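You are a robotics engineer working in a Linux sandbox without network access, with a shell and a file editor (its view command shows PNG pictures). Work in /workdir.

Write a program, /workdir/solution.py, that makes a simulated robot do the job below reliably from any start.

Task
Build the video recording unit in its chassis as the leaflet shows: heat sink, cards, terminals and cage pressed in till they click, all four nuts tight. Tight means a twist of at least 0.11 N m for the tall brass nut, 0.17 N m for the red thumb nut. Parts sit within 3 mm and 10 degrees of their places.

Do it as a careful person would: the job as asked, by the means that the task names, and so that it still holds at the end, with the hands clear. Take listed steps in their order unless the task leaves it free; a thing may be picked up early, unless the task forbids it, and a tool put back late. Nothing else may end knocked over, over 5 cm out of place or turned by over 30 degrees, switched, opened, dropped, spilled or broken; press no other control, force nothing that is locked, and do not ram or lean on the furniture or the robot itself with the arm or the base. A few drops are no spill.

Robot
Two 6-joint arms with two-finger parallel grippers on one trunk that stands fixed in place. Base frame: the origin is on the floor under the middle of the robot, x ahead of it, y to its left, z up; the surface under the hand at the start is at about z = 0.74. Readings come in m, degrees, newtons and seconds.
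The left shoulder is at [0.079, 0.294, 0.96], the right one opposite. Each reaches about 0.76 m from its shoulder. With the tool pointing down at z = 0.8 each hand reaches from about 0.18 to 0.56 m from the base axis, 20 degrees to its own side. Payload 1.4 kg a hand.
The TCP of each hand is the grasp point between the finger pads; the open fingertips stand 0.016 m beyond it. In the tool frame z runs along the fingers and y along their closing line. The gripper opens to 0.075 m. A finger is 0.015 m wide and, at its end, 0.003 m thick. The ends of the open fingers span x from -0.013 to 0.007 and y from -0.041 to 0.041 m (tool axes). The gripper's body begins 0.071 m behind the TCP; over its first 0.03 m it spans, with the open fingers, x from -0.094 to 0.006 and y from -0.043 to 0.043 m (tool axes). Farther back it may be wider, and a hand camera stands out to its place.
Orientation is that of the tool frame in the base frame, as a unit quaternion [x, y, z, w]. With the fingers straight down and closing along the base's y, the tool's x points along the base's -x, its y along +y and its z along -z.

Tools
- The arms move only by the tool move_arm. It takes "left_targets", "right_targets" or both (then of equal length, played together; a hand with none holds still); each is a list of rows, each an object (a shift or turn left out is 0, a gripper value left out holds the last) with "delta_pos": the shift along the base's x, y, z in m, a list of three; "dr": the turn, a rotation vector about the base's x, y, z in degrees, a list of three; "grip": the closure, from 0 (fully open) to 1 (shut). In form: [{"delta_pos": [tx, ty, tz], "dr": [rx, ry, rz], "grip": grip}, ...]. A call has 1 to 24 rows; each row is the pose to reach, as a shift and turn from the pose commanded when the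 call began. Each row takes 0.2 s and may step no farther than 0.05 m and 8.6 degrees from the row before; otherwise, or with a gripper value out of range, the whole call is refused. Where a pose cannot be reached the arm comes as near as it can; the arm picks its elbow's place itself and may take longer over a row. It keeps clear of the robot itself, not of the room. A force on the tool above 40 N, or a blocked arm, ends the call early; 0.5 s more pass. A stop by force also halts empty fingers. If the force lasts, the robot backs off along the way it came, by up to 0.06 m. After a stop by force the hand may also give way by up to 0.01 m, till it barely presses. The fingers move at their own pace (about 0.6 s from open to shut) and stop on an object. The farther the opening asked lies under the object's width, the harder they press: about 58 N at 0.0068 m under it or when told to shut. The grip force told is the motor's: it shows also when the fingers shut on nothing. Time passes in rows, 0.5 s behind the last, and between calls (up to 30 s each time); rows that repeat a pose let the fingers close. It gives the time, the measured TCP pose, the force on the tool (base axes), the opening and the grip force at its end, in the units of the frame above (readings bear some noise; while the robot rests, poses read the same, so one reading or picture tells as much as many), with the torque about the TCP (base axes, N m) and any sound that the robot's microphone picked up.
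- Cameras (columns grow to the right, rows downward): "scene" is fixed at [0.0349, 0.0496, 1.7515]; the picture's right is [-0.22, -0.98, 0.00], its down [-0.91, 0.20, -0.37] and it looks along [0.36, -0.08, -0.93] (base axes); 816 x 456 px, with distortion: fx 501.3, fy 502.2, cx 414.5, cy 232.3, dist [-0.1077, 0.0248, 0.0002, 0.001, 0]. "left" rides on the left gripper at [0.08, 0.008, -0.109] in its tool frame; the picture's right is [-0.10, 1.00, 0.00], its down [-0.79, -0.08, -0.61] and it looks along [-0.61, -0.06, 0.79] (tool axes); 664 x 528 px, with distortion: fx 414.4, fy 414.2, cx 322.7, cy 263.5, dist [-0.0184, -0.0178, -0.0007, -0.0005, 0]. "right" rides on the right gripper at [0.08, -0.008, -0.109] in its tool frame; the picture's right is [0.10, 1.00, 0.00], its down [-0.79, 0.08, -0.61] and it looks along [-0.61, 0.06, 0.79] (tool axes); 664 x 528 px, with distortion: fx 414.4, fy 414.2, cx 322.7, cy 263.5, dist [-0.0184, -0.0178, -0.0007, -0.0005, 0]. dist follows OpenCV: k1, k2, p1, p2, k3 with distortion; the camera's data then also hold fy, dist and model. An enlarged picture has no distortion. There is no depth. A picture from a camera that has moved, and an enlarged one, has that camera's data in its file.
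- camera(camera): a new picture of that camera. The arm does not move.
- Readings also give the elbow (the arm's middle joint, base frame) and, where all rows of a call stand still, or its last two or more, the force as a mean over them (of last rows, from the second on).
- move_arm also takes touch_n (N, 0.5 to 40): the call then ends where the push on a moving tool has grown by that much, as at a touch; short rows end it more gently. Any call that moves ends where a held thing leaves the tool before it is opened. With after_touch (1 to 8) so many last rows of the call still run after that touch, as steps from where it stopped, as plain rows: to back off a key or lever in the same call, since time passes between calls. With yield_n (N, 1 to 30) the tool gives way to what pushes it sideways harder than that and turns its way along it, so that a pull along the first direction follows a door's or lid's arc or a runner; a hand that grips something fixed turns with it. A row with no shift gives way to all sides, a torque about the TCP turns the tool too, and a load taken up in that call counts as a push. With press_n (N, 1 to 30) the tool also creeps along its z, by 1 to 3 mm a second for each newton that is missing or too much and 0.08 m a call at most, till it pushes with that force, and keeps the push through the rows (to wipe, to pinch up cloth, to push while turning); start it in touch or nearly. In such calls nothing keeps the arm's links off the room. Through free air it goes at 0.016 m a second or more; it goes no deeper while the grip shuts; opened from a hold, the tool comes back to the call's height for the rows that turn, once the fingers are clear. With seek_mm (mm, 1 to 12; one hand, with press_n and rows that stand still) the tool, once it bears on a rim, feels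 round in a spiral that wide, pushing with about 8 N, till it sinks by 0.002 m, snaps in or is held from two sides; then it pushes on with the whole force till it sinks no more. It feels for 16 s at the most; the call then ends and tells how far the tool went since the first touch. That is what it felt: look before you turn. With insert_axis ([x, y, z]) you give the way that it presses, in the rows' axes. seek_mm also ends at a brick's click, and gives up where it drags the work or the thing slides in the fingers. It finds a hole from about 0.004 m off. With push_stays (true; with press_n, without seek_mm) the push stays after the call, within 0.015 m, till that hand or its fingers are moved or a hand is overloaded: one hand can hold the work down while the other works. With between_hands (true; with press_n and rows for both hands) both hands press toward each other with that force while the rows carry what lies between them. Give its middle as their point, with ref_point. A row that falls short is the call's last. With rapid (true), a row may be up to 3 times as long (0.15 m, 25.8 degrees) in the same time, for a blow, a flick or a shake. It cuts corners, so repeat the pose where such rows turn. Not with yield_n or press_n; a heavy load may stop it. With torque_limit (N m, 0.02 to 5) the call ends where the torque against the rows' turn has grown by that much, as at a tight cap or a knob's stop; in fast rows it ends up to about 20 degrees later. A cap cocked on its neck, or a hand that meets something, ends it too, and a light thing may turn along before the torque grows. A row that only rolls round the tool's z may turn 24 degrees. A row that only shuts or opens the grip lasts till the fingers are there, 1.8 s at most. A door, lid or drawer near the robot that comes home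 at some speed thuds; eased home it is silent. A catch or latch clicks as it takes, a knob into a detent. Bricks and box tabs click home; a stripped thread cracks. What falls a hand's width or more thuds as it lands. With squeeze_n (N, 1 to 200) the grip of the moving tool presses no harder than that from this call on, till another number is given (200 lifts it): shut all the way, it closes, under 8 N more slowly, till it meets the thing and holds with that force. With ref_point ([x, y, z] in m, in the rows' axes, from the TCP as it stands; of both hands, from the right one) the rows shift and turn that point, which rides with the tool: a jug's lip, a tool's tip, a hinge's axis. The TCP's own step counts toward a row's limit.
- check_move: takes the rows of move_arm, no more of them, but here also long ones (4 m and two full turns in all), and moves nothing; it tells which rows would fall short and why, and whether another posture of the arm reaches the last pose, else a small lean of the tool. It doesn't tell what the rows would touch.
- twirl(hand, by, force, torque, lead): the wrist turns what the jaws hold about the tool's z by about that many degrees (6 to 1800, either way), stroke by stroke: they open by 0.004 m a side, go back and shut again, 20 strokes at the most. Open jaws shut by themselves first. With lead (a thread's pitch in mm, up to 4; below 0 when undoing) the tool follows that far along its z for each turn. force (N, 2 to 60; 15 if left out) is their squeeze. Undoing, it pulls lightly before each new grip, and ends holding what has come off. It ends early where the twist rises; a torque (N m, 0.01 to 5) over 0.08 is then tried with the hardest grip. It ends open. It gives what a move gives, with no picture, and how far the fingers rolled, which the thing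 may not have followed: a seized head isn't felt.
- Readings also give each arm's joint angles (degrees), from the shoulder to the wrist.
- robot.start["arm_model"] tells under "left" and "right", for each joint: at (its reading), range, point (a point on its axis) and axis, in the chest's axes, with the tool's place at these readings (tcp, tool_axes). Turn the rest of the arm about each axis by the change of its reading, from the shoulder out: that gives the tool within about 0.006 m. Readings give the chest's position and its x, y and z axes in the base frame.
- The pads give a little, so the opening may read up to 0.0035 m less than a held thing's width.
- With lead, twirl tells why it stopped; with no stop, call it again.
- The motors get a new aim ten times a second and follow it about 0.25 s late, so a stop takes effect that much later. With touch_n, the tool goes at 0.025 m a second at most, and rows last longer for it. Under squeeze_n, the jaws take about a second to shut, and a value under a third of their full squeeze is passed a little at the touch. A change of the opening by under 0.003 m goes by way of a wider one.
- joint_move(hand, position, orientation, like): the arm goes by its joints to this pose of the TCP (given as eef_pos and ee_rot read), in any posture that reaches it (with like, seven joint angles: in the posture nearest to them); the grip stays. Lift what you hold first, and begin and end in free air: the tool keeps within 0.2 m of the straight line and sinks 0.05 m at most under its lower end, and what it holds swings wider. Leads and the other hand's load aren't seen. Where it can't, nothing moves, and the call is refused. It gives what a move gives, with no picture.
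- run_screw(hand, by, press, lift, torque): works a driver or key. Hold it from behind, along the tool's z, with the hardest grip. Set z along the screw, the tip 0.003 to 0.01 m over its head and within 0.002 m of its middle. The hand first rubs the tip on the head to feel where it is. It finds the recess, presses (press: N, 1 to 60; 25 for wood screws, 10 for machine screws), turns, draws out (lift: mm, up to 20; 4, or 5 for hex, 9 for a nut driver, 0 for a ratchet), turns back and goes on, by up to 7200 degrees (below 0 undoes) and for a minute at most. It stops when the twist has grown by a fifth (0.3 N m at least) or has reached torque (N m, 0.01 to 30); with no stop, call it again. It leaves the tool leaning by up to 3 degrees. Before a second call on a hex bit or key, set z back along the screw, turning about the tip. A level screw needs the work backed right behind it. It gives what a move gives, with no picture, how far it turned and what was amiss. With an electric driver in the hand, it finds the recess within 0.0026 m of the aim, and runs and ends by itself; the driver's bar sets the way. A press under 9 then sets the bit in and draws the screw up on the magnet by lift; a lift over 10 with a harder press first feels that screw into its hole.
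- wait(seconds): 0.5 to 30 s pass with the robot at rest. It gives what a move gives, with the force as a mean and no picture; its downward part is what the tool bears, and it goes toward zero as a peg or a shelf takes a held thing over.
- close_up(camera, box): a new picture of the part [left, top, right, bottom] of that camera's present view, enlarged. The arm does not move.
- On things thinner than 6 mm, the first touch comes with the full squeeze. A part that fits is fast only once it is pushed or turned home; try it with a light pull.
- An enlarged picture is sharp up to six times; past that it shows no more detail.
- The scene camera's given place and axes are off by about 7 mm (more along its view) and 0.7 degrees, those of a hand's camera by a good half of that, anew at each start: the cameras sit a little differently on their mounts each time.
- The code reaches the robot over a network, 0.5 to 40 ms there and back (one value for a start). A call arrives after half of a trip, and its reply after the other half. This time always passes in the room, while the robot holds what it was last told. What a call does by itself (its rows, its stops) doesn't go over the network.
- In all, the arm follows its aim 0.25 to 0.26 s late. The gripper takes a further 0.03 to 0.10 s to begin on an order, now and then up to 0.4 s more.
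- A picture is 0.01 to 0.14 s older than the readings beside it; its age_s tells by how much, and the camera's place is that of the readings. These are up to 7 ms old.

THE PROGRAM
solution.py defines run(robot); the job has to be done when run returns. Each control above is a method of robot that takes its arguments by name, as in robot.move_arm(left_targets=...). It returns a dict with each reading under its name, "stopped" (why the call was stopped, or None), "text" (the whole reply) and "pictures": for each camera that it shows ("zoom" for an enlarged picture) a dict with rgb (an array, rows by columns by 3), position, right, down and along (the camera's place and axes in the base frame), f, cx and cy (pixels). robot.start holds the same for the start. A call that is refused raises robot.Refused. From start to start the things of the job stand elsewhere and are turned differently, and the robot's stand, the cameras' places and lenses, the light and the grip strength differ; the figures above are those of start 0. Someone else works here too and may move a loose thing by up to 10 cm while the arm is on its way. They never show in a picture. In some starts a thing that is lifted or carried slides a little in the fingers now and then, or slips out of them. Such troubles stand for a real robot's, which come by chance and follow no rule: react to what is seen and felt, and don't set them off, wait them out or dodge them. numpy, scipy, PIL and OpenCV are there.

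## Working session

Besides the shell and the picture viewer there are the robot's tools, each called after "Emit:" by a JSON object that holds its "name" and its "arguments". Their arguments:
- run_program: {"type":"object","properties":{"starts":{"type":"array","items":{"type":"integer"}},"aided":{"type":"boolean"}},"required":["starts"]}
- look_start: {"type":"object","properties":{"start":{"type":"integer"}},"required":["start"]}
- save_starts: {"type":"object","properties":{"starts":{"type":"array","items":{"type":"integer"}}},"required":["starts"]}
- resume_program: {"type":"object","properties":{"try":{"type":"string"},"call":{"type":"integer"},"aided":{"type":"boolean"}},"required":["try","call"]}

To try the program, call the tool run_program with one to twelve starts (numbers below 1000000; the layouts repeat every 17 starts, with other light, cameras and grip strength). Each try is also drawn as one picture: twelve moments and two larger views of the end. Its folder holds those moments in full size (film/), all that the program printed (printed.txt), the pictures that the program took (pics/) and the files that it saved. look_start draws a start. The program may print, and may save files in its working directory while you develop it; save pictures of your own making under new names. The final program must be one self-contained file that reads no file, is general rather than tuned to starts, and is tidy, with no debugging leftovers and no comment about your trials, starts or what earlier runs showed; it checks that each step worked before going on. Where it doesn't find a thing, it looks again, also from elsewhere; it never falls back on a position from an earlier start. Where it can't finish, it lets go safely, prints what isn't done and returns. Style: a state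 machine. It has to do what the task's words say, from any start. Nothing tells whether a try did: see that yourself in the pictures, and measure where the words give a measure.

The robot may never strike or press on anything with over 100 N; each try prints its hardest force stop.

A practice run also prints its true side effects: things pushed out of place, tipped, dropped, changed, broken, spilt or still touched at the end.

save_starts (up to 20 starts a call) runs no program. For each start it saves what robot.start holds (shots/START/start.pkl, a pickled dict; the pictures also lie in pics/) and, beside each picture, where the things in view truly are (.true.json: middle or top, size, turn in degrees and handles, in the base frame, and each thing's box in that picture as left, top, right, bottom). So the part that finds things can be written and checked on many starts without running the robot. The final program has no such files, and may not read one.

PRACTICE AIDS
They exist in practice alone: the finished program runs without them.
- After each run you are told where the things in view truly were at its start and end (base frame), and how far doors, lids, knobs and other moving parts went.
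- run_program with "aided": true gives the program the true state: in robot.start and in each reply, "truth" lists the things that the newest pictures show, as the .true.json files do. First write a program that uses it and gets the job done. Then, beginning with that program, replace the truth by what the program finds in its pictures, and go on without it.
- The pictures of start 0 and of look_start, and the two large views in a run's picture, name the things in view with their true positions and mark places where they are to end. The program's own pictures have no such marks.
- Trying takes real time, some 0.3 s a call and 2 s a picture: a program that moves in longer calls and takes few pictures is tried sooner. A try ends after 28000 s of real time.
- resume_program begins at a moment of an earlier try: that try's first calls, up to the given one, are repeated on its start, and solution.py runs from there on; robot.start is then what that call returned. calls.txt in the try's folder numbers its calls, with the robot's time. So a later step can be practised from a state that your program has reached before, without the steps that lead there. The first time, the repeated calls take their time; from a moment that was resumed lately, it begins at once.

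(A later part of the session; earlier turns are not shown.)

```bash
cd /workdir; cat src/j_bench.py src/d_kinematics.py
```

```text
# ------------------------------------------------------------------------------------------- what lies where

# For each kind of part: how many there are, the colours that give it away and the least area (mm^2) of each.
SIGNS = {"lid": (1, {"black": 6000}), "board": (1, {"pcb": 1500}), "cage": (1, {"teal": 1500}),
         "disk": (2, {"label": 2000}), "filter": (1, {"blue": 100}), "memory card": (1, {"blue": 150}),
         "power card": (1, {"red": 40, "yellow": 40}), "fan": (1, {"black": 200}), "heat sink": (1, {"steel": 150}),
         "coin cell": (1, {"steel": 50}), "terminal": (2, {"green": 60}), "brass nut": (2, {"brass": 60}),
         "red nut": (2, {"red": 100})}
KEPT_IN = {"disk a": "disk", "disk b": "disk", "filter": "filter", "memory card": "memory card", "coin cell": "coin cell"}
FIELD_CELL = 2.5
FIELD = np.stack(np.meshgrid(np.arange(-315, 150, FIELD_CELL), np.arange(-365, 430, FIELD_CELL), [0], indexing="ij"), -1)[:, :, 0]
CELLS_SEARCHED = FIELD[4::6, 4::6].reshape(-1, 3)
FOG = Model([box((-330, 140), (-380, 430), (0, 92), "fog")])
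OFF_TABLE = Model([box((-900, TABLE_FRONT - 3), (-900, 900), (TABLE_Z - 2, TABLE_Z), "floor")])


class Thing:
    """A part, its pose in the world (in the tool's frame while it is held) and the eye that found it there.
    A part that is aloft may lie on other things, so that it takes two pictures to tell its height."""

    def __init__(self, kind, T, eye=None, aloft=False):
        self.kind, self.T, self.eye, self.aloft = kind, T, eye, aloft
        self.seated = self.located = False

    @property
    def model(self):
        return MODELS[self.kind]

    @property
    def middle(self):
        return apply(self.T, self.model.middle)


def silhouettes(view, covers):
    """The pixels that these models take up."""
    mask = np.zeros(view.size[::-1], np.uint8)
    for model, T in covers:
        local = inv(view.T) @ T
        for solid in model.solids:
            q = apply(local, solid.corners)
            front, behind = q[q[:, 2] > 15], q[q[:, 2] <= 15]
            if len(front):
                a, b = np.repeat(front, len(behind), 0), np.tile(behind, (len(front), 1))
                q = np.vstack([front, a + (b - a) * (a[:, 2:] - 15) / (a[:, 2:] - b[:, 2:])])
                cv2.fillConvexPoly(mask, cv2.convexHull((view.centre + view.f * q[:, :2] / q[:, 2:]).astype(np.int32)), 1)
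    return cv2.dilate(mask, np.ones((7, 7))) > 0


def on_field(view, image, z):
    """A picture's values at the cells of the field, taken at that height; 0 outside the picture."""
    return cv2.remap(np.float32(image), np.float32(view.pixels(FIELD + z * Z)), None, cv2.INTER_LINEAR)


def leads(kind, view, odds, free, base=0.0, apart=1.7):
    """The places where the colours of a kind of part show, the likeliest first, so many of its radii apart."""
    model = MODELS[kind]
    z = base + min(model.high[2] / 2, 8 if model.radius < 60 else 40)
    size = int(1.3 * model.radius / FIELD_CELL) | 1
    strength = np.min([cv2.boxFilter(on_field(view, np.clip(2.5 * odds[..., COLOURS.index(colour)] - 0.75, 0, 1) * free, z),
                                     -1, (size, size), normalize=False) * FIELD_CELL ** 2 / area
                       for colour, area in SIGNS[kind][1].items()], 0)
    strength = cv2.blur(strength, (size // 2 | 1,) * 2)
    places = []
    while strength.max() > 1 and len(places) < 150:
        place = FIELD[np.unravel_index(strength.argmax(), strength.shape)]
        places.append(place + z * Z)
        strength[np.linalg.norm(FIELD - place, axis=2) < apart * model.radius] = 0
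    return places


def around(place, radius):
    return place + radius * np.vstack([np.eye(3), -np.eye(3)])


def overlap(a, b):
    """Whether one part, as the eye that found it saw it, lies mostly within the outline of another."""
    return a.eye is not None and b.model.hides(apply(inv(b.T), a.eye), apply(inv(b.T) @ a.T, a.model.skin), 4).mean() > 0.7


class Bench:
    """The parts that are known to lie on the table or to sit in the unit."""

    def __init__(self, kit):
        self.place_trunk(kit)
        self.things = [Thing(kind, pose((*HOLDERS[holder][0], 0))) for holder, kind in KEPT_IN.items()]
        self.looks, self.misses = [], []

    def place_trunk(self, kit):
        self.trunk, self.cache = inv(kit), {}

    def loose(self, kind):
        return [thing for thing in self.things if thing.kind == kind and not thing.seated]

    def missing(self, kind):
        return SIGNS[kind][0] - sum(thing.kind == kind for thing in self.things)

    def forget(self, thing):
        """A part is gone from its place, so what earlier pictures covered counts no more."""
        self.things, self.looks = [other for other in self.things if other is not thing], []

    def remembered(self, name, things, make):
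        key = [(thing.kind, thing.T.tobytes()) for thing in things]
        if self.cache.get(name, [None])[0] != key:
            self.cache.pop(name, None)
            self.cache[name] = key, make([(thing.model, thing.T) for thing in things])
        return self.cache[name][1]

    def relief(self, but=None):
        return self.remembered(("relief", but is None), [thing for thing in self.things if thing is not but],
                               lambda models: Relief([*models, (TRUNK, self.trunk)]))

    def fog(self):
        """The relief to keep to while parts may lie anywhere."""
        return self.remembered("fog", [thing for thing in self.things if thing.seated],
                               lambda models: Relief([*models, (FOG, HERE), (TRUNK, self.trunk)]))

    def unit(self):
        """The mat and the chassis with what has been built in."""
        def joined(models):
            return Model(KIT.solids + [solid.moved(T) for model, T in models for solid in model.solids],
                         [apply(T, mark) for model, T in models for mark in model.marks], 2.0)

        return self.remembered("unit", [thing for thing in self.things if thing.seated], joined)

    def covers(self, eye, place, radius, but=None):
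        """The pieces of things that may stand between the eye and a ball."""
        covers = []
        for model, T in [(CHASSIS, HERE), (FIXTURES, HERE), (TRUNK_SEEN, self.trunk)] + [
                (thing.model, thing.T) for thing in self.things if thing is not but]:
            middles, way = apply(T, model.balls[0]) - eye, place - eye
            share = np.clip(middles @ way / (way @ way), 0, 1)
            near = np.linalg.norm(middles - np.outer(share, way), axis=1) < model.balls[1] + radius * share + 3
            if near.any():
                covers.append((Model([solid for solid, keep in zip(model.solids, near) if keep], halo=0.4), T))
        return covers

    def look(self, arm, points=None):
        """A picture, enlarged to some points if any are given, with its pose corrected by the fixed things in sight."""
        view = arm.picture()
        views = [view] if points is None else [view, arm.picture(points)]
        score = register(arm, views, [(thing.model, thing.T) for thing in self.things if not thing.seated], self.unit())
        if score and len(arm.whites) < 5:
            plain = ~silhouettes(view, [*arm.cover(), (FIXTURES, HERE), *self.solid_things()])
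            plain = (on_field(view, plain, 0) > 0.99) & (ground(FIELD) == 0)
            if plain.sum() > 1500:
                arm.whites.append(np.median(shades(on_field(view, view.rgb, 0)[plain]), 0))
        return views[-1], score

    def solid_things(self):
        return [(CHASSIS, HERE), (SURROUNDINGS, HERE), (TRUNK_SEEN, self.trunk)] + [(thing.model, thing.T) for thing in self.things]

    def base(self, place, radius, but=None):
        """The height of what a part at this place would lie on, if that is not the mat or the table."""
        heights = self.relief(but).height(ring(place, 0.5 * radius))
        return float(np.median(heights)) if np.median(heights) > 2 else TABLE_Z

    def identify(self, arm, view, kind, place, known=None, base=TABLE_Z):
        """The best fit of a part near a place."""
        model = MODELS[kind]
        covers = arm.cover() + self.covers(view.T[:3, 3], place, 1.5 * model.radius, known)
        if known and known.located:
            found = confirmed(model, view, known.T, covers, arm.white)
        else:
            found = recognise(kind, view, place, covers, arm.white, known and known.T, base)
        snap(f"{kind} {found.score:.2f} c{found.colour:.2f} s{found.shown:.2f}", view, [(model, found.T)], covers)  #d
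        return found

    def triangulate(self, thing, views, whites):
        """The best fit of a part to two pictures from different sides, at whatever height it lies."""
        model, starts = thing.model, [thing.T]
        covers = [self.covers(view.T[:3, 3], thing.middle, 1.5 * model.radius, thing) for view in views]
        for k, view in enumerate(views):
            T = recognise(thing.kind, view, thing.middle, covers[k], whites[k], None, self.base(thing.middle, model.radius, thing)).T
            way = unit(apply(T, model.middle) - view.T[:3, 3])
            poses = [shifted(T, d * way) for d in np.arange(-21, 22, 1.5)]
            starts += [T for _, T in slide(model, views[1 - k], poses, 1.2, 0.6, covers[1 - k])[:1]]
        fits = [fit(model, views, T, trust(8, 10), blurs_for(model), covers[0] + covers[1]) for T in starts]
        best = max(fits, key=lambda found: found.score + 0.03 * (found is fits[0]))
        for k, view in enumerate(views):  #d
            snap(f"two views {best.score:.2f}", view, [(model, best.T)], covers[k])  #d
        return max((judged(model, copy.copy(best), *each) for each in zip(views, covers, whites)), key=lambda found: found.colour)

    def rummage(self, arm, view, kind, near):
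        """Seeks a lost part on top of the unit, the holders and the other parts. Tells whether it was found."""
        radius = MODELS[kind].radius
        alike = [thing for thing in self.things if thing.kind == kind]
        taken = silhouettes(view, [*arm.cover(), (OFF_TABLE, HERE), (SURROUNDINGS, HERE), (TRUNK_SEEN, self.trunk)]
                            + [(thing.model, thing.T) for thing in alike])
        level = max(self.base(near, 60), 0)
        places = leads(kind, view, colour_odds(view.smooth(), arm.white), ~taken, level, 1.0)
        for place in sorted(places, key=lambda place: np.linalg.norm((place - near)[:2]))[:24]:
            if in_picture(arm, arm.T[None], around(place, 0.5 * radius)).mean() > 0.6:
                base = self.base(place, radius)
                found = self.identify(arm, arm.picture(around(place, 1.5 * radius + 6)), kind, place, base=base)
                thing = Thing(kind, found.T, view.T[:3, 3], True)
                debug(f"  rummage {kind} at {place.round()}: {found.score:.2f} c{found.colour:.2f} s{found.shown:.2f}")  #d
                if convincing(found) and not self.refuted(thing) and not any(overlap(thing, other) for other in alike):
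                    self.things.append(thing)
                    return True
        return False

    def refuted(self, thing):
        """Whether a closer look has shown twice that such a part does not lie there."""
        return sum(kind == thing.kind and np.linalg.norm(place - thing.middle) < 10 for kind, place in self.misses) > 1

    def examine(self, arm, view):
        """Follows up the leads to missing parts in a picture, and notes what the picture has covered."""
        odds, zooms, open_leads = colour_odds(view.smooth(), arm.white), [], []
        taken = silhouettes(view, [*arm.cover(), (OFF_TABLE, HERE), *self.solid_things()])
        for kind in SIGNS:
            radius = MODELS[kind].radius
            for place in leads(kind, view, odds, ~taken)[:self.missing(kind) + 1] if self.missing(kind) > 0 else ():
                if self.missing(kind) == 0 or np.linalg.norm(place - view.T[:3, 3]) > 480 + radius:
                    continue
                if not in_picture(arm, arm.T[None], around(place, 0.5 * radius)).mean() > 0.6:
                    open_leads.append(place)
                    continue
                if not any(np.linalg.norm(place - spot) < 0.4 * size and 1 <= size / radius < 1.6 for spot, size, _ in zooms[-1:]):
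                    zooms.append((place, radius, arm.picture(around(place, 1.5 * radius + 6))))
                found = self.identify(arm, zooms[-1][2], kind, place)
                debug(f"  lead {kind} at {place.round()}: {found.score:.2f} c{found.colour:.2f} s{found.shown:.2f}")  #d
                if convincing(found) and self.admit(Thing(kind, found.T, view.T[:3, 3])):
                    taken |= silhouettes(view, [(MODELS[kind], found.T)])
                elif found.score > 0.5 and found.colour > 0.3:
                    open_leads.append(place)
        seen = self.in_sight(arm, arm.T[None])[0].astype(float)
        for place in open_leads:
            seen[np.linalg.norm(CELLS_SEARCHED - place, axis=1) < 25] = -1
        self.looks.append((view.T[:3, 3], seen))

    def admit(self, thing):
        """Takes a newly found part in, unless it is only a piece of a larger one."""
        if self.refuted(thing) or any(overlap(thing, other) for other in self.things if other.model.radius >= thing.model.radius):
            return False
        self.things = [other for other in self.things if other.seated or other.model.radius > thing.model.radius
                       or not overlap(other, thing)] + [thing]
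        return True

    def in_sight(self, arm, poses):
        """For each tool pose: which cells the hand's camera sees from near and from above."""
        eyes, cells = (poses @ arm.mount)[:, :3, 3], CELLS_SEARCHED + 6 * Z
        way = eyes[:, None] - cells
        distance = np.linalg.norm(way, axis=2)
        seen = in_picture(arm, poses, cells) & (distance < 470) & (way[..., 2] > 0.62 * distance)
        relief = self.relief()
        for eye, row in zip(eyes, seen):
            row[row] = relief.shows(eye, cells[row])
        return seen

    def best_vantage(self, arm, interest, rng):
        """The tool pose that shows most of the interesting cells from a new side, and how much that is."""
        interest = interest * (self.relief().height(CELLS_SEARCHED) < 16) + 1e-9
        for _, seen in self.looks:
            interest = interest * np.choose((seen + 1).astype(int), (2, 1, 0.12))
        interest = np.minimum(interest, 6)
        targets = CELLS_SEARCHED[rng.choice(len(interest), 700, p=interest / interest.sum())]
        poses = vantages(arm, targets, (240, 400), rng, 48)[:110]
        poses = poses[self.fog().room(poses, arm.shell()) > TRANSIT_ROOM]
        poses = poses[apply(inv(self.trunk), (poses @ arm.mount)[:, :3, 3])[:, 0] > 170]
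        if not len(poses):
            return None, 0.0
        worth = self.in_sight(arm, poses) * interest
        eyes = (poses @ arm.mount)[:, :3, 3]
        for eye, seen in self.looks:
            alike = np.exp(-np.linalg.norm(eyes - eye, axis=1) ** 2 / 110 ** 2)
            worth *= 1 - 0.9 * np.outer(alike, seen != 0)
        gain = worth.sum(1) / (1 + np.abs(arm.readings(poses) - arm.q).max(1) / 300)
        return poses[gain.argmax()], gain.max()

    def side_vantage(self, arm, place, radius, eyes, rng):
        """The tool pose that best shows a place from another side than the eyes did, and how good it is."""
        for farthest, slant in ((270, 45), (330, 55), (400, 64)):
            poses = vantages(arm, np.tile(place, (700, 1)), (180 + radius, farthest + 1.5 * radius), rng, slant)[:120]
            poses = poses[self.fog().room(poses, arm.shell()) > TRANSIT_ROOM]
            if len(poses) > 20:
                break
        if not len(poses):
            return None, 0.0
        points, relief = around(place, 0.7 * radius), self.relief()
        worth = in_picture(arm, poses, points).mean(1) ** 2 * 270 / farthest
        for k, eye in enumerate((poses @ arm.mount)[:, :3, 3]):
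            worth[k] *= (0.1 + relief.shows(eye, points + 0.3 * radius * Z).mean()) * unit(eye - place)[2]
            worth[k] *= min([angle(eye - place, other - place) for other in eyes] + [45])
        return poses[worth.argmax()], worth.max()

# -------------------------------------------------------------------------------------------------- kinematics

SHOULDER, SHOULDER_OUT, UPPER, FORE, WRIST = np.array([60.0, 300.0, 960.0]), 20.0, 264.0, 252.24, 74.0
FLANGE = np.array([-44.0, 0.0, -166.3])
JOINT_LOW = np.array([-115.0, -80.0, 16.0, -69.0, -82.0, -112.0])
JOINT_HIGH = np.array([115.0, 110.0, 145.0, 97.0, 82.0, 112.0])
STRAIGHTEST = 11.0
DOWN = np.diag([-1.0, 1.0, -1.0])
TRUNK_ZONE = (162.0, 852.0)


def chain(side, q):
    """The tool's pose and each joint's point and axis (base frame) for joint angles: waist, shoulder, elbow,
    wrist pitch, wrist yaw and roll."""
    q = np.radians(q)
    out, across = np.array([np.cos(q[0]), np.sin(q[0]), 0]), np.array([-np.sin(q[0]), np.cos(q[0]), 0])
    lean = np.cumsum(q[1:4])[:, None]
    links = np.sin(lean) * out + np.cos(lean) * Z
    base = SHOULDER * (1, SIDES[side], 1)
    points = np.cumsum([base, SHOULDER_OUT * out, *(links * [[UPPER], [FORE], [WRIST]]), 0 * Z], axis=0)
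    hinge = np.cos(lean[2]) * out - np.sin(lean[2]) * Z
    z, sideways = np.cos(q[4]) * links[2] + np.sin(q[4]) * across, np.cos(q[4]) * across - np.sin(q[4]) * links[2]
    R = np.array([np.cos(q[5]) * hinge + np.sin(q[5]) * sideways, np.cos(q[5]) * sideways - np.sin(q[5]) * hinge, z]).T
    return pose(points[4] - R @ FLANGE, R), points, np.array([Z, across, across, across, -hinge, z])


def forward(side, q):
    """The rotations and places (base frame) of the tool for a stack of joint angles."""
    lean = np.cumsum(q[:, 1:4], 1)
    R = Rotation.from_euler("ZY", np.c_[q[:, 0], lean[:, 2]], degrees=True)
    R = (R * Rotation.from_euler("XZ", q[:, 4:] * (-1, 1), degrees=True)).as_matrix()
    out, up = (f(np.radians(lean)) @ (UPPER, FORE, WRIST) for f in (np.sin, np.cos))
    wrist = np.c_[(out + SHOULDER_OUT)[:, None] * np.c_[np.cos(np.radians(q[:, 0])), np.sin(np.radians(q[:, 0]))], up]
    return R, SHOULDER * (1, SIDES[side], 1) + wrist - R @ FLANGE


def trunk_room(side, q):
    """For a stack of postures: how far the hand stays from the zone that the robot keeps free round its trunk."""
    R, p = map(np.float32, forward(side, q))
    points, corners = hand_outline(side)
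    room = (R[:, 0] @ corners.T).min(1) + p[:, 0] - TRUNK_ZONE[0]
    near = room < 20
    x, z = (R[near, k] @ points.T + p[near, k, None] for k in (0, 2))
    room[near] = np.maximum(x - TRUNK_ZONE[0], z - TRUNK_ZONE[1]).min(1)
    return room


@functools.cache
def hand_outline(side):
    """Points along the ridges of the hand, and those of them that span its hull."""
    ridges = [ridge for solid in finger_solids(WIDEST) + body_solids(side) for ridge in solid.ridges()]
    points = np.vstack([*ridges, along(ridges, 15)[0]])
    points = np.float32(points[np.unique(np.floor(points / 14), axis=0, return_index=True)[1]])
    return points, points[ConvexHull(points).vertices]


def joints(side, T):
    """Joint angles for tool poses (base frame; one or a stack). Out of reach, the elbow's angle is 0."""
    x, z = T[..., :3, 0], T[..., :3, 2]
    w = T[..., :3, 3] + T[..., :3, :3] @ FLANGE - SHOULDER * (1, SIDES[side], 1)
    waist = np.arctan2(w[..., 1], w[..., 0])
    c, s = np.cos(waist), np.sin(waist)
    yaw = np.arcsin(np.clip(c * z[..., 1] - s * z[..., 0], -1, 1))
    lean = np.arctan2(c * z[..., 0] + s * z[..., 1], z[..., 2]) % (2 * np.pi)
    u = np.hypot(w[..., 0], w[..., 1]) - SHOULDER_OUT - WRIST * np.sin(lean)
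    v = w[..., 2] - WRIST * np.cos(lean)
    elbow = np.arccos(np.clip((u * u + v * v - UPPER ** 2 - FORE ** 2) / (2 * UPPER * FORE), -1, 1))
    shoulder = np.arctan2(u, v) - np.arctan2(FORE * np.sin(elbow), UPPER + FORE * np.cos(elbow))
    x_out, x_across = c * x[..., 0] + s * x[..., 1], c * x[..., 1] - s * x[..., 0]
    roll = np.arctan2(np.cos(yaw) * x_across - np.sin(yaw) * (np.sin(lean) * x_out + np.cos(lean) * x[..., 2]),
                      np.cos(lean) * x_out - np.sin(lean) * x[..., 2])
    return np.degrees(np.stack([waist, shoulder, elbow, lean - shoulder - elbow, yaw, roll], -1))


def leeway(q):
    """Degrees by which the joint nearest to its limit stays inside it. Those of a stretched elbow count half."""
    return np.minimum((q - JOINT_LOW) * (1, 1, 0.5, 1, 1, 1), JOINT_HIGH - q).min(-1)


def bent(q, least):
    """The posture, drawn in if its elbow is bent by less than that."""
    return q + max(least - q[2], 0) * np.array([0, -0.5, 1, -0.5, 0, 0])


def jacobian(side, q, point=None):
    """Shift (mm) of the TCP or another point of the tool, and turn (degrees), for a degree of each joint."""
    T, points, axes = chain(side, q)
    return np.vstack([np.radians(np.cross(axes, (T[:3, 3] if point is None else point) - points)).T, axes.T])
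```

```bash
cd /workdir; cat src/e_world.py src/h_sight.py; cat dev/pt.py; cat dev/ed.py
```

```text
# ------------------------------------------------------------------------------------------------- free space

GRID_LOW, GRID_SIZE = np.array([-620, -700]), np.array([960, 1400])
RINGS = (0, 1, 2, 3, 5, 8, 12, 18)
HERE = np.eye(4)


def stamp(heights, model, T):
    """Raises a height map (tenths of a mm, one cell for each mm) to the top of a model."""
    for solid in model.solids:
        corners = apply(T, solid.corners)[:, :2] - GRID_LOW
        low, high = (np.clip(np.round(v).astype(int), 0, GRID_SIZE) for v in (corners.min(0), corners.max(0) + 1))
        x, y = np.ogrid[low[0]:high[0], low[1]:high[1]]
        top, bottom = np.full((x.size, y.size), 1e3), -1e3
        for a, b, c, d in solid.planes @ inv(T):
            level = -(a * (x + GRID_LOW[0]) + b * (y + GRID_LOW[1]) + d - 0.3 * np.hypot(a, b))
            if c >= -1e-6:
                top = np.minimum(top, level / max(c, 1e-6))
            else:
                bottom = np.maximum(bottom, level / c)
        window = heights[low[0]:high[0], low[1]:high[1]]
        window[:] = np.maximum(window, np.where(top > bottom, 10 * top, -1e4))


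@functools.cache
def bare_heights():
    heights = np.full(GRID_SIZE, 10 * TABLE_Z, np.int16)
    heights[:int(TABLE_FRONT) - GRID_LOW[0] - 15] = -2000
    stamp(heights, KIT, HERE)
    stamp(heights, SURROUNDINGS, HERE)
    return heights


def ground(points):
    """The height of the mat or the table at these places."""
    x, y = np.asarray(points)[..., 0], np.asarray(points)[..., 1]
    return np.where((x > MAT[0][0]) & (x < MAT[0][1]) & (y > MAT[1][0]) & (y < MAT[1][1]), 0.0, TABLE_Z)


class Relief:
    """The highest thing within each of some distances from every place on the table."""

    def __init__(self, things, alone=False):
        heights = np.zeros(GRID_SIZE, np.int16) if alone else bare_heights().copy()
        for model, T in things:
            stamp(heights, model, T)
        levels = [heights]
        for r in range(1, RINGS[-1] + 1):
            heights = cv2.dilate(heights, cv2.getStructuringElement((cv2.MORPH_CROSS, cv2.MORPH_RECT)[r % 2], (3, 3)))
            if r in RINGS:
                levels.append(heights)
        self.levels = cv2.merge(levels).reshape(-1, len(RINGS))

    @staticmethod
    def cells(points):
        x, y = (np.clip(points[..., k] + (0.5 - GRID_LOW[k]), 0, GRID_SIZE[k] - 1).astype(np.int32) for k in (0, 1))
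        return x * GRID_SIZE[1] + y

    def height(self, points, ring=0):
        return self.levels[self.cells(points), ring] / 10

    def clearance(self, points):
        """How far points are from the nearest thing, up to the widest ring; negative under a surface."""
        over = points[..., 2:].astype(np.float32) - np.float32(0.1) * self.levels.take(self.cells(points), 0)
        nearest = np.minimum(over[..., 0], RINGS[-1])
        for k in range(1, len(RINGS)):
            nearest = np.minimum(nearest, np.maximum(over[..., k], RINGS[k - 1] + 0.5))
        return nearest

    def room(self, poses, shell):
        """The least clearance, beyond their allowances, of a shell's points at each of a stack of poses."""
        result = [np.zeros(0)]
        count = max(60000 // len(shell), 1)
        for k in range(0, len(poses), count):
            T = np.asarray(poses[k:k + count], np.float32)
            points = shell[:, :3] @ T[:, :3, :3].transpose(0, 2, 1) + T[:, None, :3, 3]
            result.append((self.clearance(points) - shell[:, 3]).min(1))
        return np.concatenate(result)

    def shows(self, eye, points):
        """Whether points are in plain sight from the eye."""
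        way = eye - points
        probes = points + np.arange(12, 160, 7)[:, None, None] * way
        return (self.height(probes, 2) < probes[..., 2]).all(0)


def surface(solids, spacing):
    """Points spread over the faces of solids."""
    points = []
    for solid in solids:
        for a, b, c in solid.corners[ConvexHull(solid.corners).simplices]:
            n = int(2 * max(np.linalg.norm(b - a), np.linalg.norm(c - a)) / spacing) + 1
            u, v = np.array([(i, j) for i in range(n + 1) for j in range(n + 1 - i)]).T[..., None] / n
            points.append(a + u * (b - a) + v * (c - a))
    ridges = along([ridge for solid in solids for ridge in solid.ridges()], spacing)[0]
    points = np.vstack([ridges, *points])
    first = np.unique(np.floor(points / spacing), axis=0, return_index=True)[1]
    return np.vstack([solid.corners for solid in solids] + [points[first]])


def shell_of(points, allowance):
    return np.c_[points, np.broadcast_to(allowance, len(points))].astype(np.float32)


@functools.cache
def hand_parts(side, rough):
    """Points on one finger and on the rest of the hand, each with the clearance that it needs at the least."""
    finger, body = finger_solids(0)[len(FINGER) - 1:], body_solids(side)
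    if rough:
        points = [np.unique(np.vstack([s.corners for s in solids]), axis=0) for solids in (finger[:4], body[:1] + body[3:])]
        points[0] = np.vstack([points[0], along([r for s in finger[:4] for r in s.ridges() if np.ptp(r[:, 2]) > 1], 9)[0]])
    else:
        points = [np.vstack([surface(finger[:2], 3), surface(finger[2:], 7)]), surface(body, 9)]
    return [shell_of(p, np.interp(-p[:, 2], (-16, 0, 15, 60, 200), (0, 0.3, 1.5, 3.5, 6))) for p in points]


def hand_shell(side, width, rough=False):
    finger, body = hand_parts(side, rough)
    finger = finger + np.float32([0, width / 2, 0, 0])
    return np.vstack([finger, finger * np.float32([1, -1, 1, 1]), body])

# ------------------------------------------------------------------------------------------- sightings of the kit

FINGER_BOX = [175, 150, 495, 404]
KIT_FOUND = 0.42


def find_kit(view):
    """The pose of the mat with the chassis in a picture of the scene camera (base frame)."""
    grid = [pose(KIT_NEAR + (x, y, 0), spin(a * Z)) for x in range(-120, 121, 60) for y in range(-150, 151, 60)
            for a in (-4, 0, 4)]
    starts = [pose(view.on_level(view.pixels(T[:3, 3]), KIT_NEAR[2]), T[:3, :3])
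              for _, T in slide(KIT, view, grid, 36, 4, most=500)[:5]]
    return max((fit(KIT, [view], T, trust((20, 20, 8), (0.7, 0.7, 4)), (5, 3, 2)) for T in starts), key=lambda f: f.score)


def measure_mount(arm):
    """Learns how the hand's camera truly sits, from the outline of the fingers at two openings."""
    eye, found = arm.told_mount[:3, 3], None
    for opening in (22, WIDEST):
        arm.open(opening)
        view = View(arm.robot.close_up(camera=arm.side, box=FINGER_BOX)["pictures"]["zoom"], arm.told_mount)
        model = finger_outlines(arm.width)
        model.middle = np.zeros(3)
        if found is None:
            starts = slide(model, view, [pose(d * arm.told_mount[:3, 2]) for d in range(-12, 13, 3)], 14, 0.6)[:4]
            found = max((fit(model, [view], T, trust(5, 0.4), (1.5, 1, 0.6, 0.4, 0.25), about=eye, anchor=HERE)
                         for _, T in starts), key=lambda f: f.score)
        else:
            found = fit(model, [view], found.T, found.info, (1, 0.6, 0.4, 0.25), about=apply(found.T, eye))
    arm.mount = inv(found.T) @ arm.told_mount
    return found.score


def register(arm, views, covers, model=KIT):
    """Corrects the arm's calibration by the fixed things in pictures taken from one pose. Gives the fit's score."""
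    arm.local = HERE
    T = arm.T
    for view in views[::-1]:
        view.T = T @ arm.mount
    eye, sight, covers = view.T[:3, 3], view.T[:3, 2], [*arm.cover(), *covers]
    doubt = arm.calibration.doubt(arm.q)
    prior = np.linalg.inv(6 * doubt)
    turn = np.sqrt(np.trace(doubt[3:, 3:]) / 3)
    shift = np.hypot(np.sqrt(np.trace(doubt[:3, :3]) / 3), 4 * turn)
    best = fit(model, views, HERE, prior, (1.6, 1, 0.6, 0.4), covers, T[:3, 3], most=300) if shift < 3 else Fit(HERE)
    if best.score < KIT_FOUND + 0.08 and (shift > 3 or best.count > 150):
        turns, depths = (step * np.arange(-n, n + 1) for step, n in ((2.5, min(int(1.8 * turn), 6)), (18, int(shift > 7))))
        poses = [shifted(turned(HERE, a * sight, eye), d * sight) for a in turns for d in depths]
        for _, start in slide(model, view, poses, np.clip(5 * shift, 28, 85), 3, covers, 200)[:4]:
            found = fit(model, views, start, prior / 6, (4, 2.5, 1.5, 1, 0.6, 0.4), covers, T[:3, 3], HERE, 300)
            best = max(best, found, key=lambda f: f.score)
            if best.score > KIT_FOUND + 0.15:
                break
    true = inv(best.T) @ T
    miss = difference(true, T)
    odd = miss @ np.linalg.solve(doubt, miss) > 60
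    debug(f"  register {best.score:.2f} n{best.count} shift {shift:.1f} miss {miss.round(1)}", "ODD" * int(odd))  #d
    if best.score < KIT_FOUND + 0.1 * odd or best.count < (250 if odd or shift > 5 else 60):
        return 0.0
    arm.calibration.learn(arm.q, true, best.seen)
    modelled = arm.calibration.tool(arm.q)
    rest = np.linalg.solve(best.seen + np.linalg.inv(UNEXPLAINED), best.seen @ difference(true, modelled))
    arm.local = shifted(turned(HERE, rest[3:], modelled[:3, 3]), rest[:3])
    for view in views:
        view.T = arm.T @ arm.mount
    return best.score


def chassis_vantage(arm, relief, earlier, rng):
    """A tool pose from which the camera sees much of the kit, with a posture unlike the earlier ones."""
    targets = rng.uniform((-70, -40, 0), (0, 70, 0), (900, 3))
    poses = vantages(arm, targets, (240, 360), rng, 48)[:150]
    poses = poses[relief.room(poses, arm.shell()) > TRANSIT_ROOM]
    if not len(poses):
        raise Trouble("no place to look at the kit from")
    q = arm.readings(poses)
    novelty = np.min([np.linalg.norm(q - other, axis=1) for other in earlier] + [np.full(len(q), 45)], 0)
    return poses[np.argmax(in_picture(arm, poses, KIT.edges()[0][::15]).mean(1) * novelty)]
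"""Offline planner test: pt.py 0,1,2 [kinds] [v]"""
import sys; sys.path.insert(0,'/workdir/dev')
from off import *
def bench_of(n):
    f=f'runs/012_start{n}/end.pkl'
    if not os.path.exists(f): f=sorted(glob.glob(f'runs/019_start{n}/states/*next_step.pkl'))[0]
    job=restore(f);b=job.bench;T,K=truth(n)
    for a in job.arms.values(): a.wary=0
    for t in list(b.things):
        if t.kind!='red nut' and t.kind not in KEPT_IN.values() and min([verdict(S,t.kind,t.T,x,K)[0] for x in T if KIND.get(x['name'])==t.kind],default=0)>25: b.things.remove(t)
    if n==3: b.things.append(Thing('red nut',pose((-281,-148,-10)),None))
    if n==13: b.things.append(Thing('red nut',pose((-272,-200,-10)),None))
    return job,b,K
def upto(n,k):
    job,b,K=bench_of(n)
    for seat in LEAFLET[:k]:
        if b.loose(seat.kind): th=b.loose(seat.kind)[0];th.T=pose(seat.place);th.seated=True
    return job,b
PR=dict(left=0,right=0,regrasp=6,direct=0,delay=1)
if __name__=='__main__':
    only=sys.argv[2].split(',') if len(sys.argv)>2 and sys.argv[2] else None;V=len(sys.argv)>3
    S.debug=lambda *a:out.append(' '.join(map(str,a)).replace('np.float64','').replace('  ','')) if V else None
    for n in map(int,sys.argv[1].split(',')):
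        job,b,K=bench_of(n);rng=np.random.default_rng(0);t0=time.time();line=[]
        for i,seat in enumerate(LEAFLET):
            kind=seat.kind
            if not b.loose(kind): line.append(kind[:4]+'?');continue
            th=b.loose(kind)[0];out=[];worst=0
            for k in range(6 if not only or str(i) in only else 0):
                c,m=plan(b,job.arms,th,seat,dict(PR,delay=1+4*k),rng);worst=max(worst,c)
                if m is None: out.append('FAIL at %s up %s'%(th.middle.round(),th.T[2,:3]));break
                A,E=m.start@m.pick,m.end@m.grip
                out.append('%.0f%s w%d %d>%d%s'%(c,m.side[0]+('~%d'%angle(m.end[:3,2],Z) if m.onto=='seat' and kind not in ROUND and angle(m.end[:3,2],Z)%90>1 else ''),m.width,angle(A[:3,2],-Z),angle(E[:3,2],-Z),(' e%d/%d s%d'%(job.arms[m.side].readings(A)[2],job.arms[m.side].readings(E)[2],angle((E@job.arms[m.side].mount)[:3,2],-Z)))+(' ask%d'%angle(m.pick[:3,1],m.grip[:3,1]))*(angle(m.pick[:3,1],m.grip[:3,1])>1)+('' if m.onto=='seat' else ' '+m.onto[:4]+str(m.end[:2,3].round()))))
                if m.onto=='seat': break
                th.T=m.rest
            th.T=pose(seat.place);th.seated=True
            if out and (worst>float(os.environ.get('OVER',9)) or only): line.append(f'{i}'+kind[:4]+'['+'; '.join(out)+']')
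        print('==',n,(K-(560,-13,750)).round()[:2],*line,'%.0fs'%(time.time()-t0),flush=True)
def sub(f,a,b,n=1):
    s=open('/workdir/src/'+f).read();assert s.count(a)>=1,(f,a);open('/workdir/src/'+f,'w').write(s.replace(a,b) if n==0 else s.replace(a,b,n))
def cut(f,a,b,new):
    s=open('/workdir/src/'+f).read();i=s.index(a);j=s.index(b,i) if b else len(s);open('/workdir/src/'+f,'w').write(s[:i]+new+s[j:])
```

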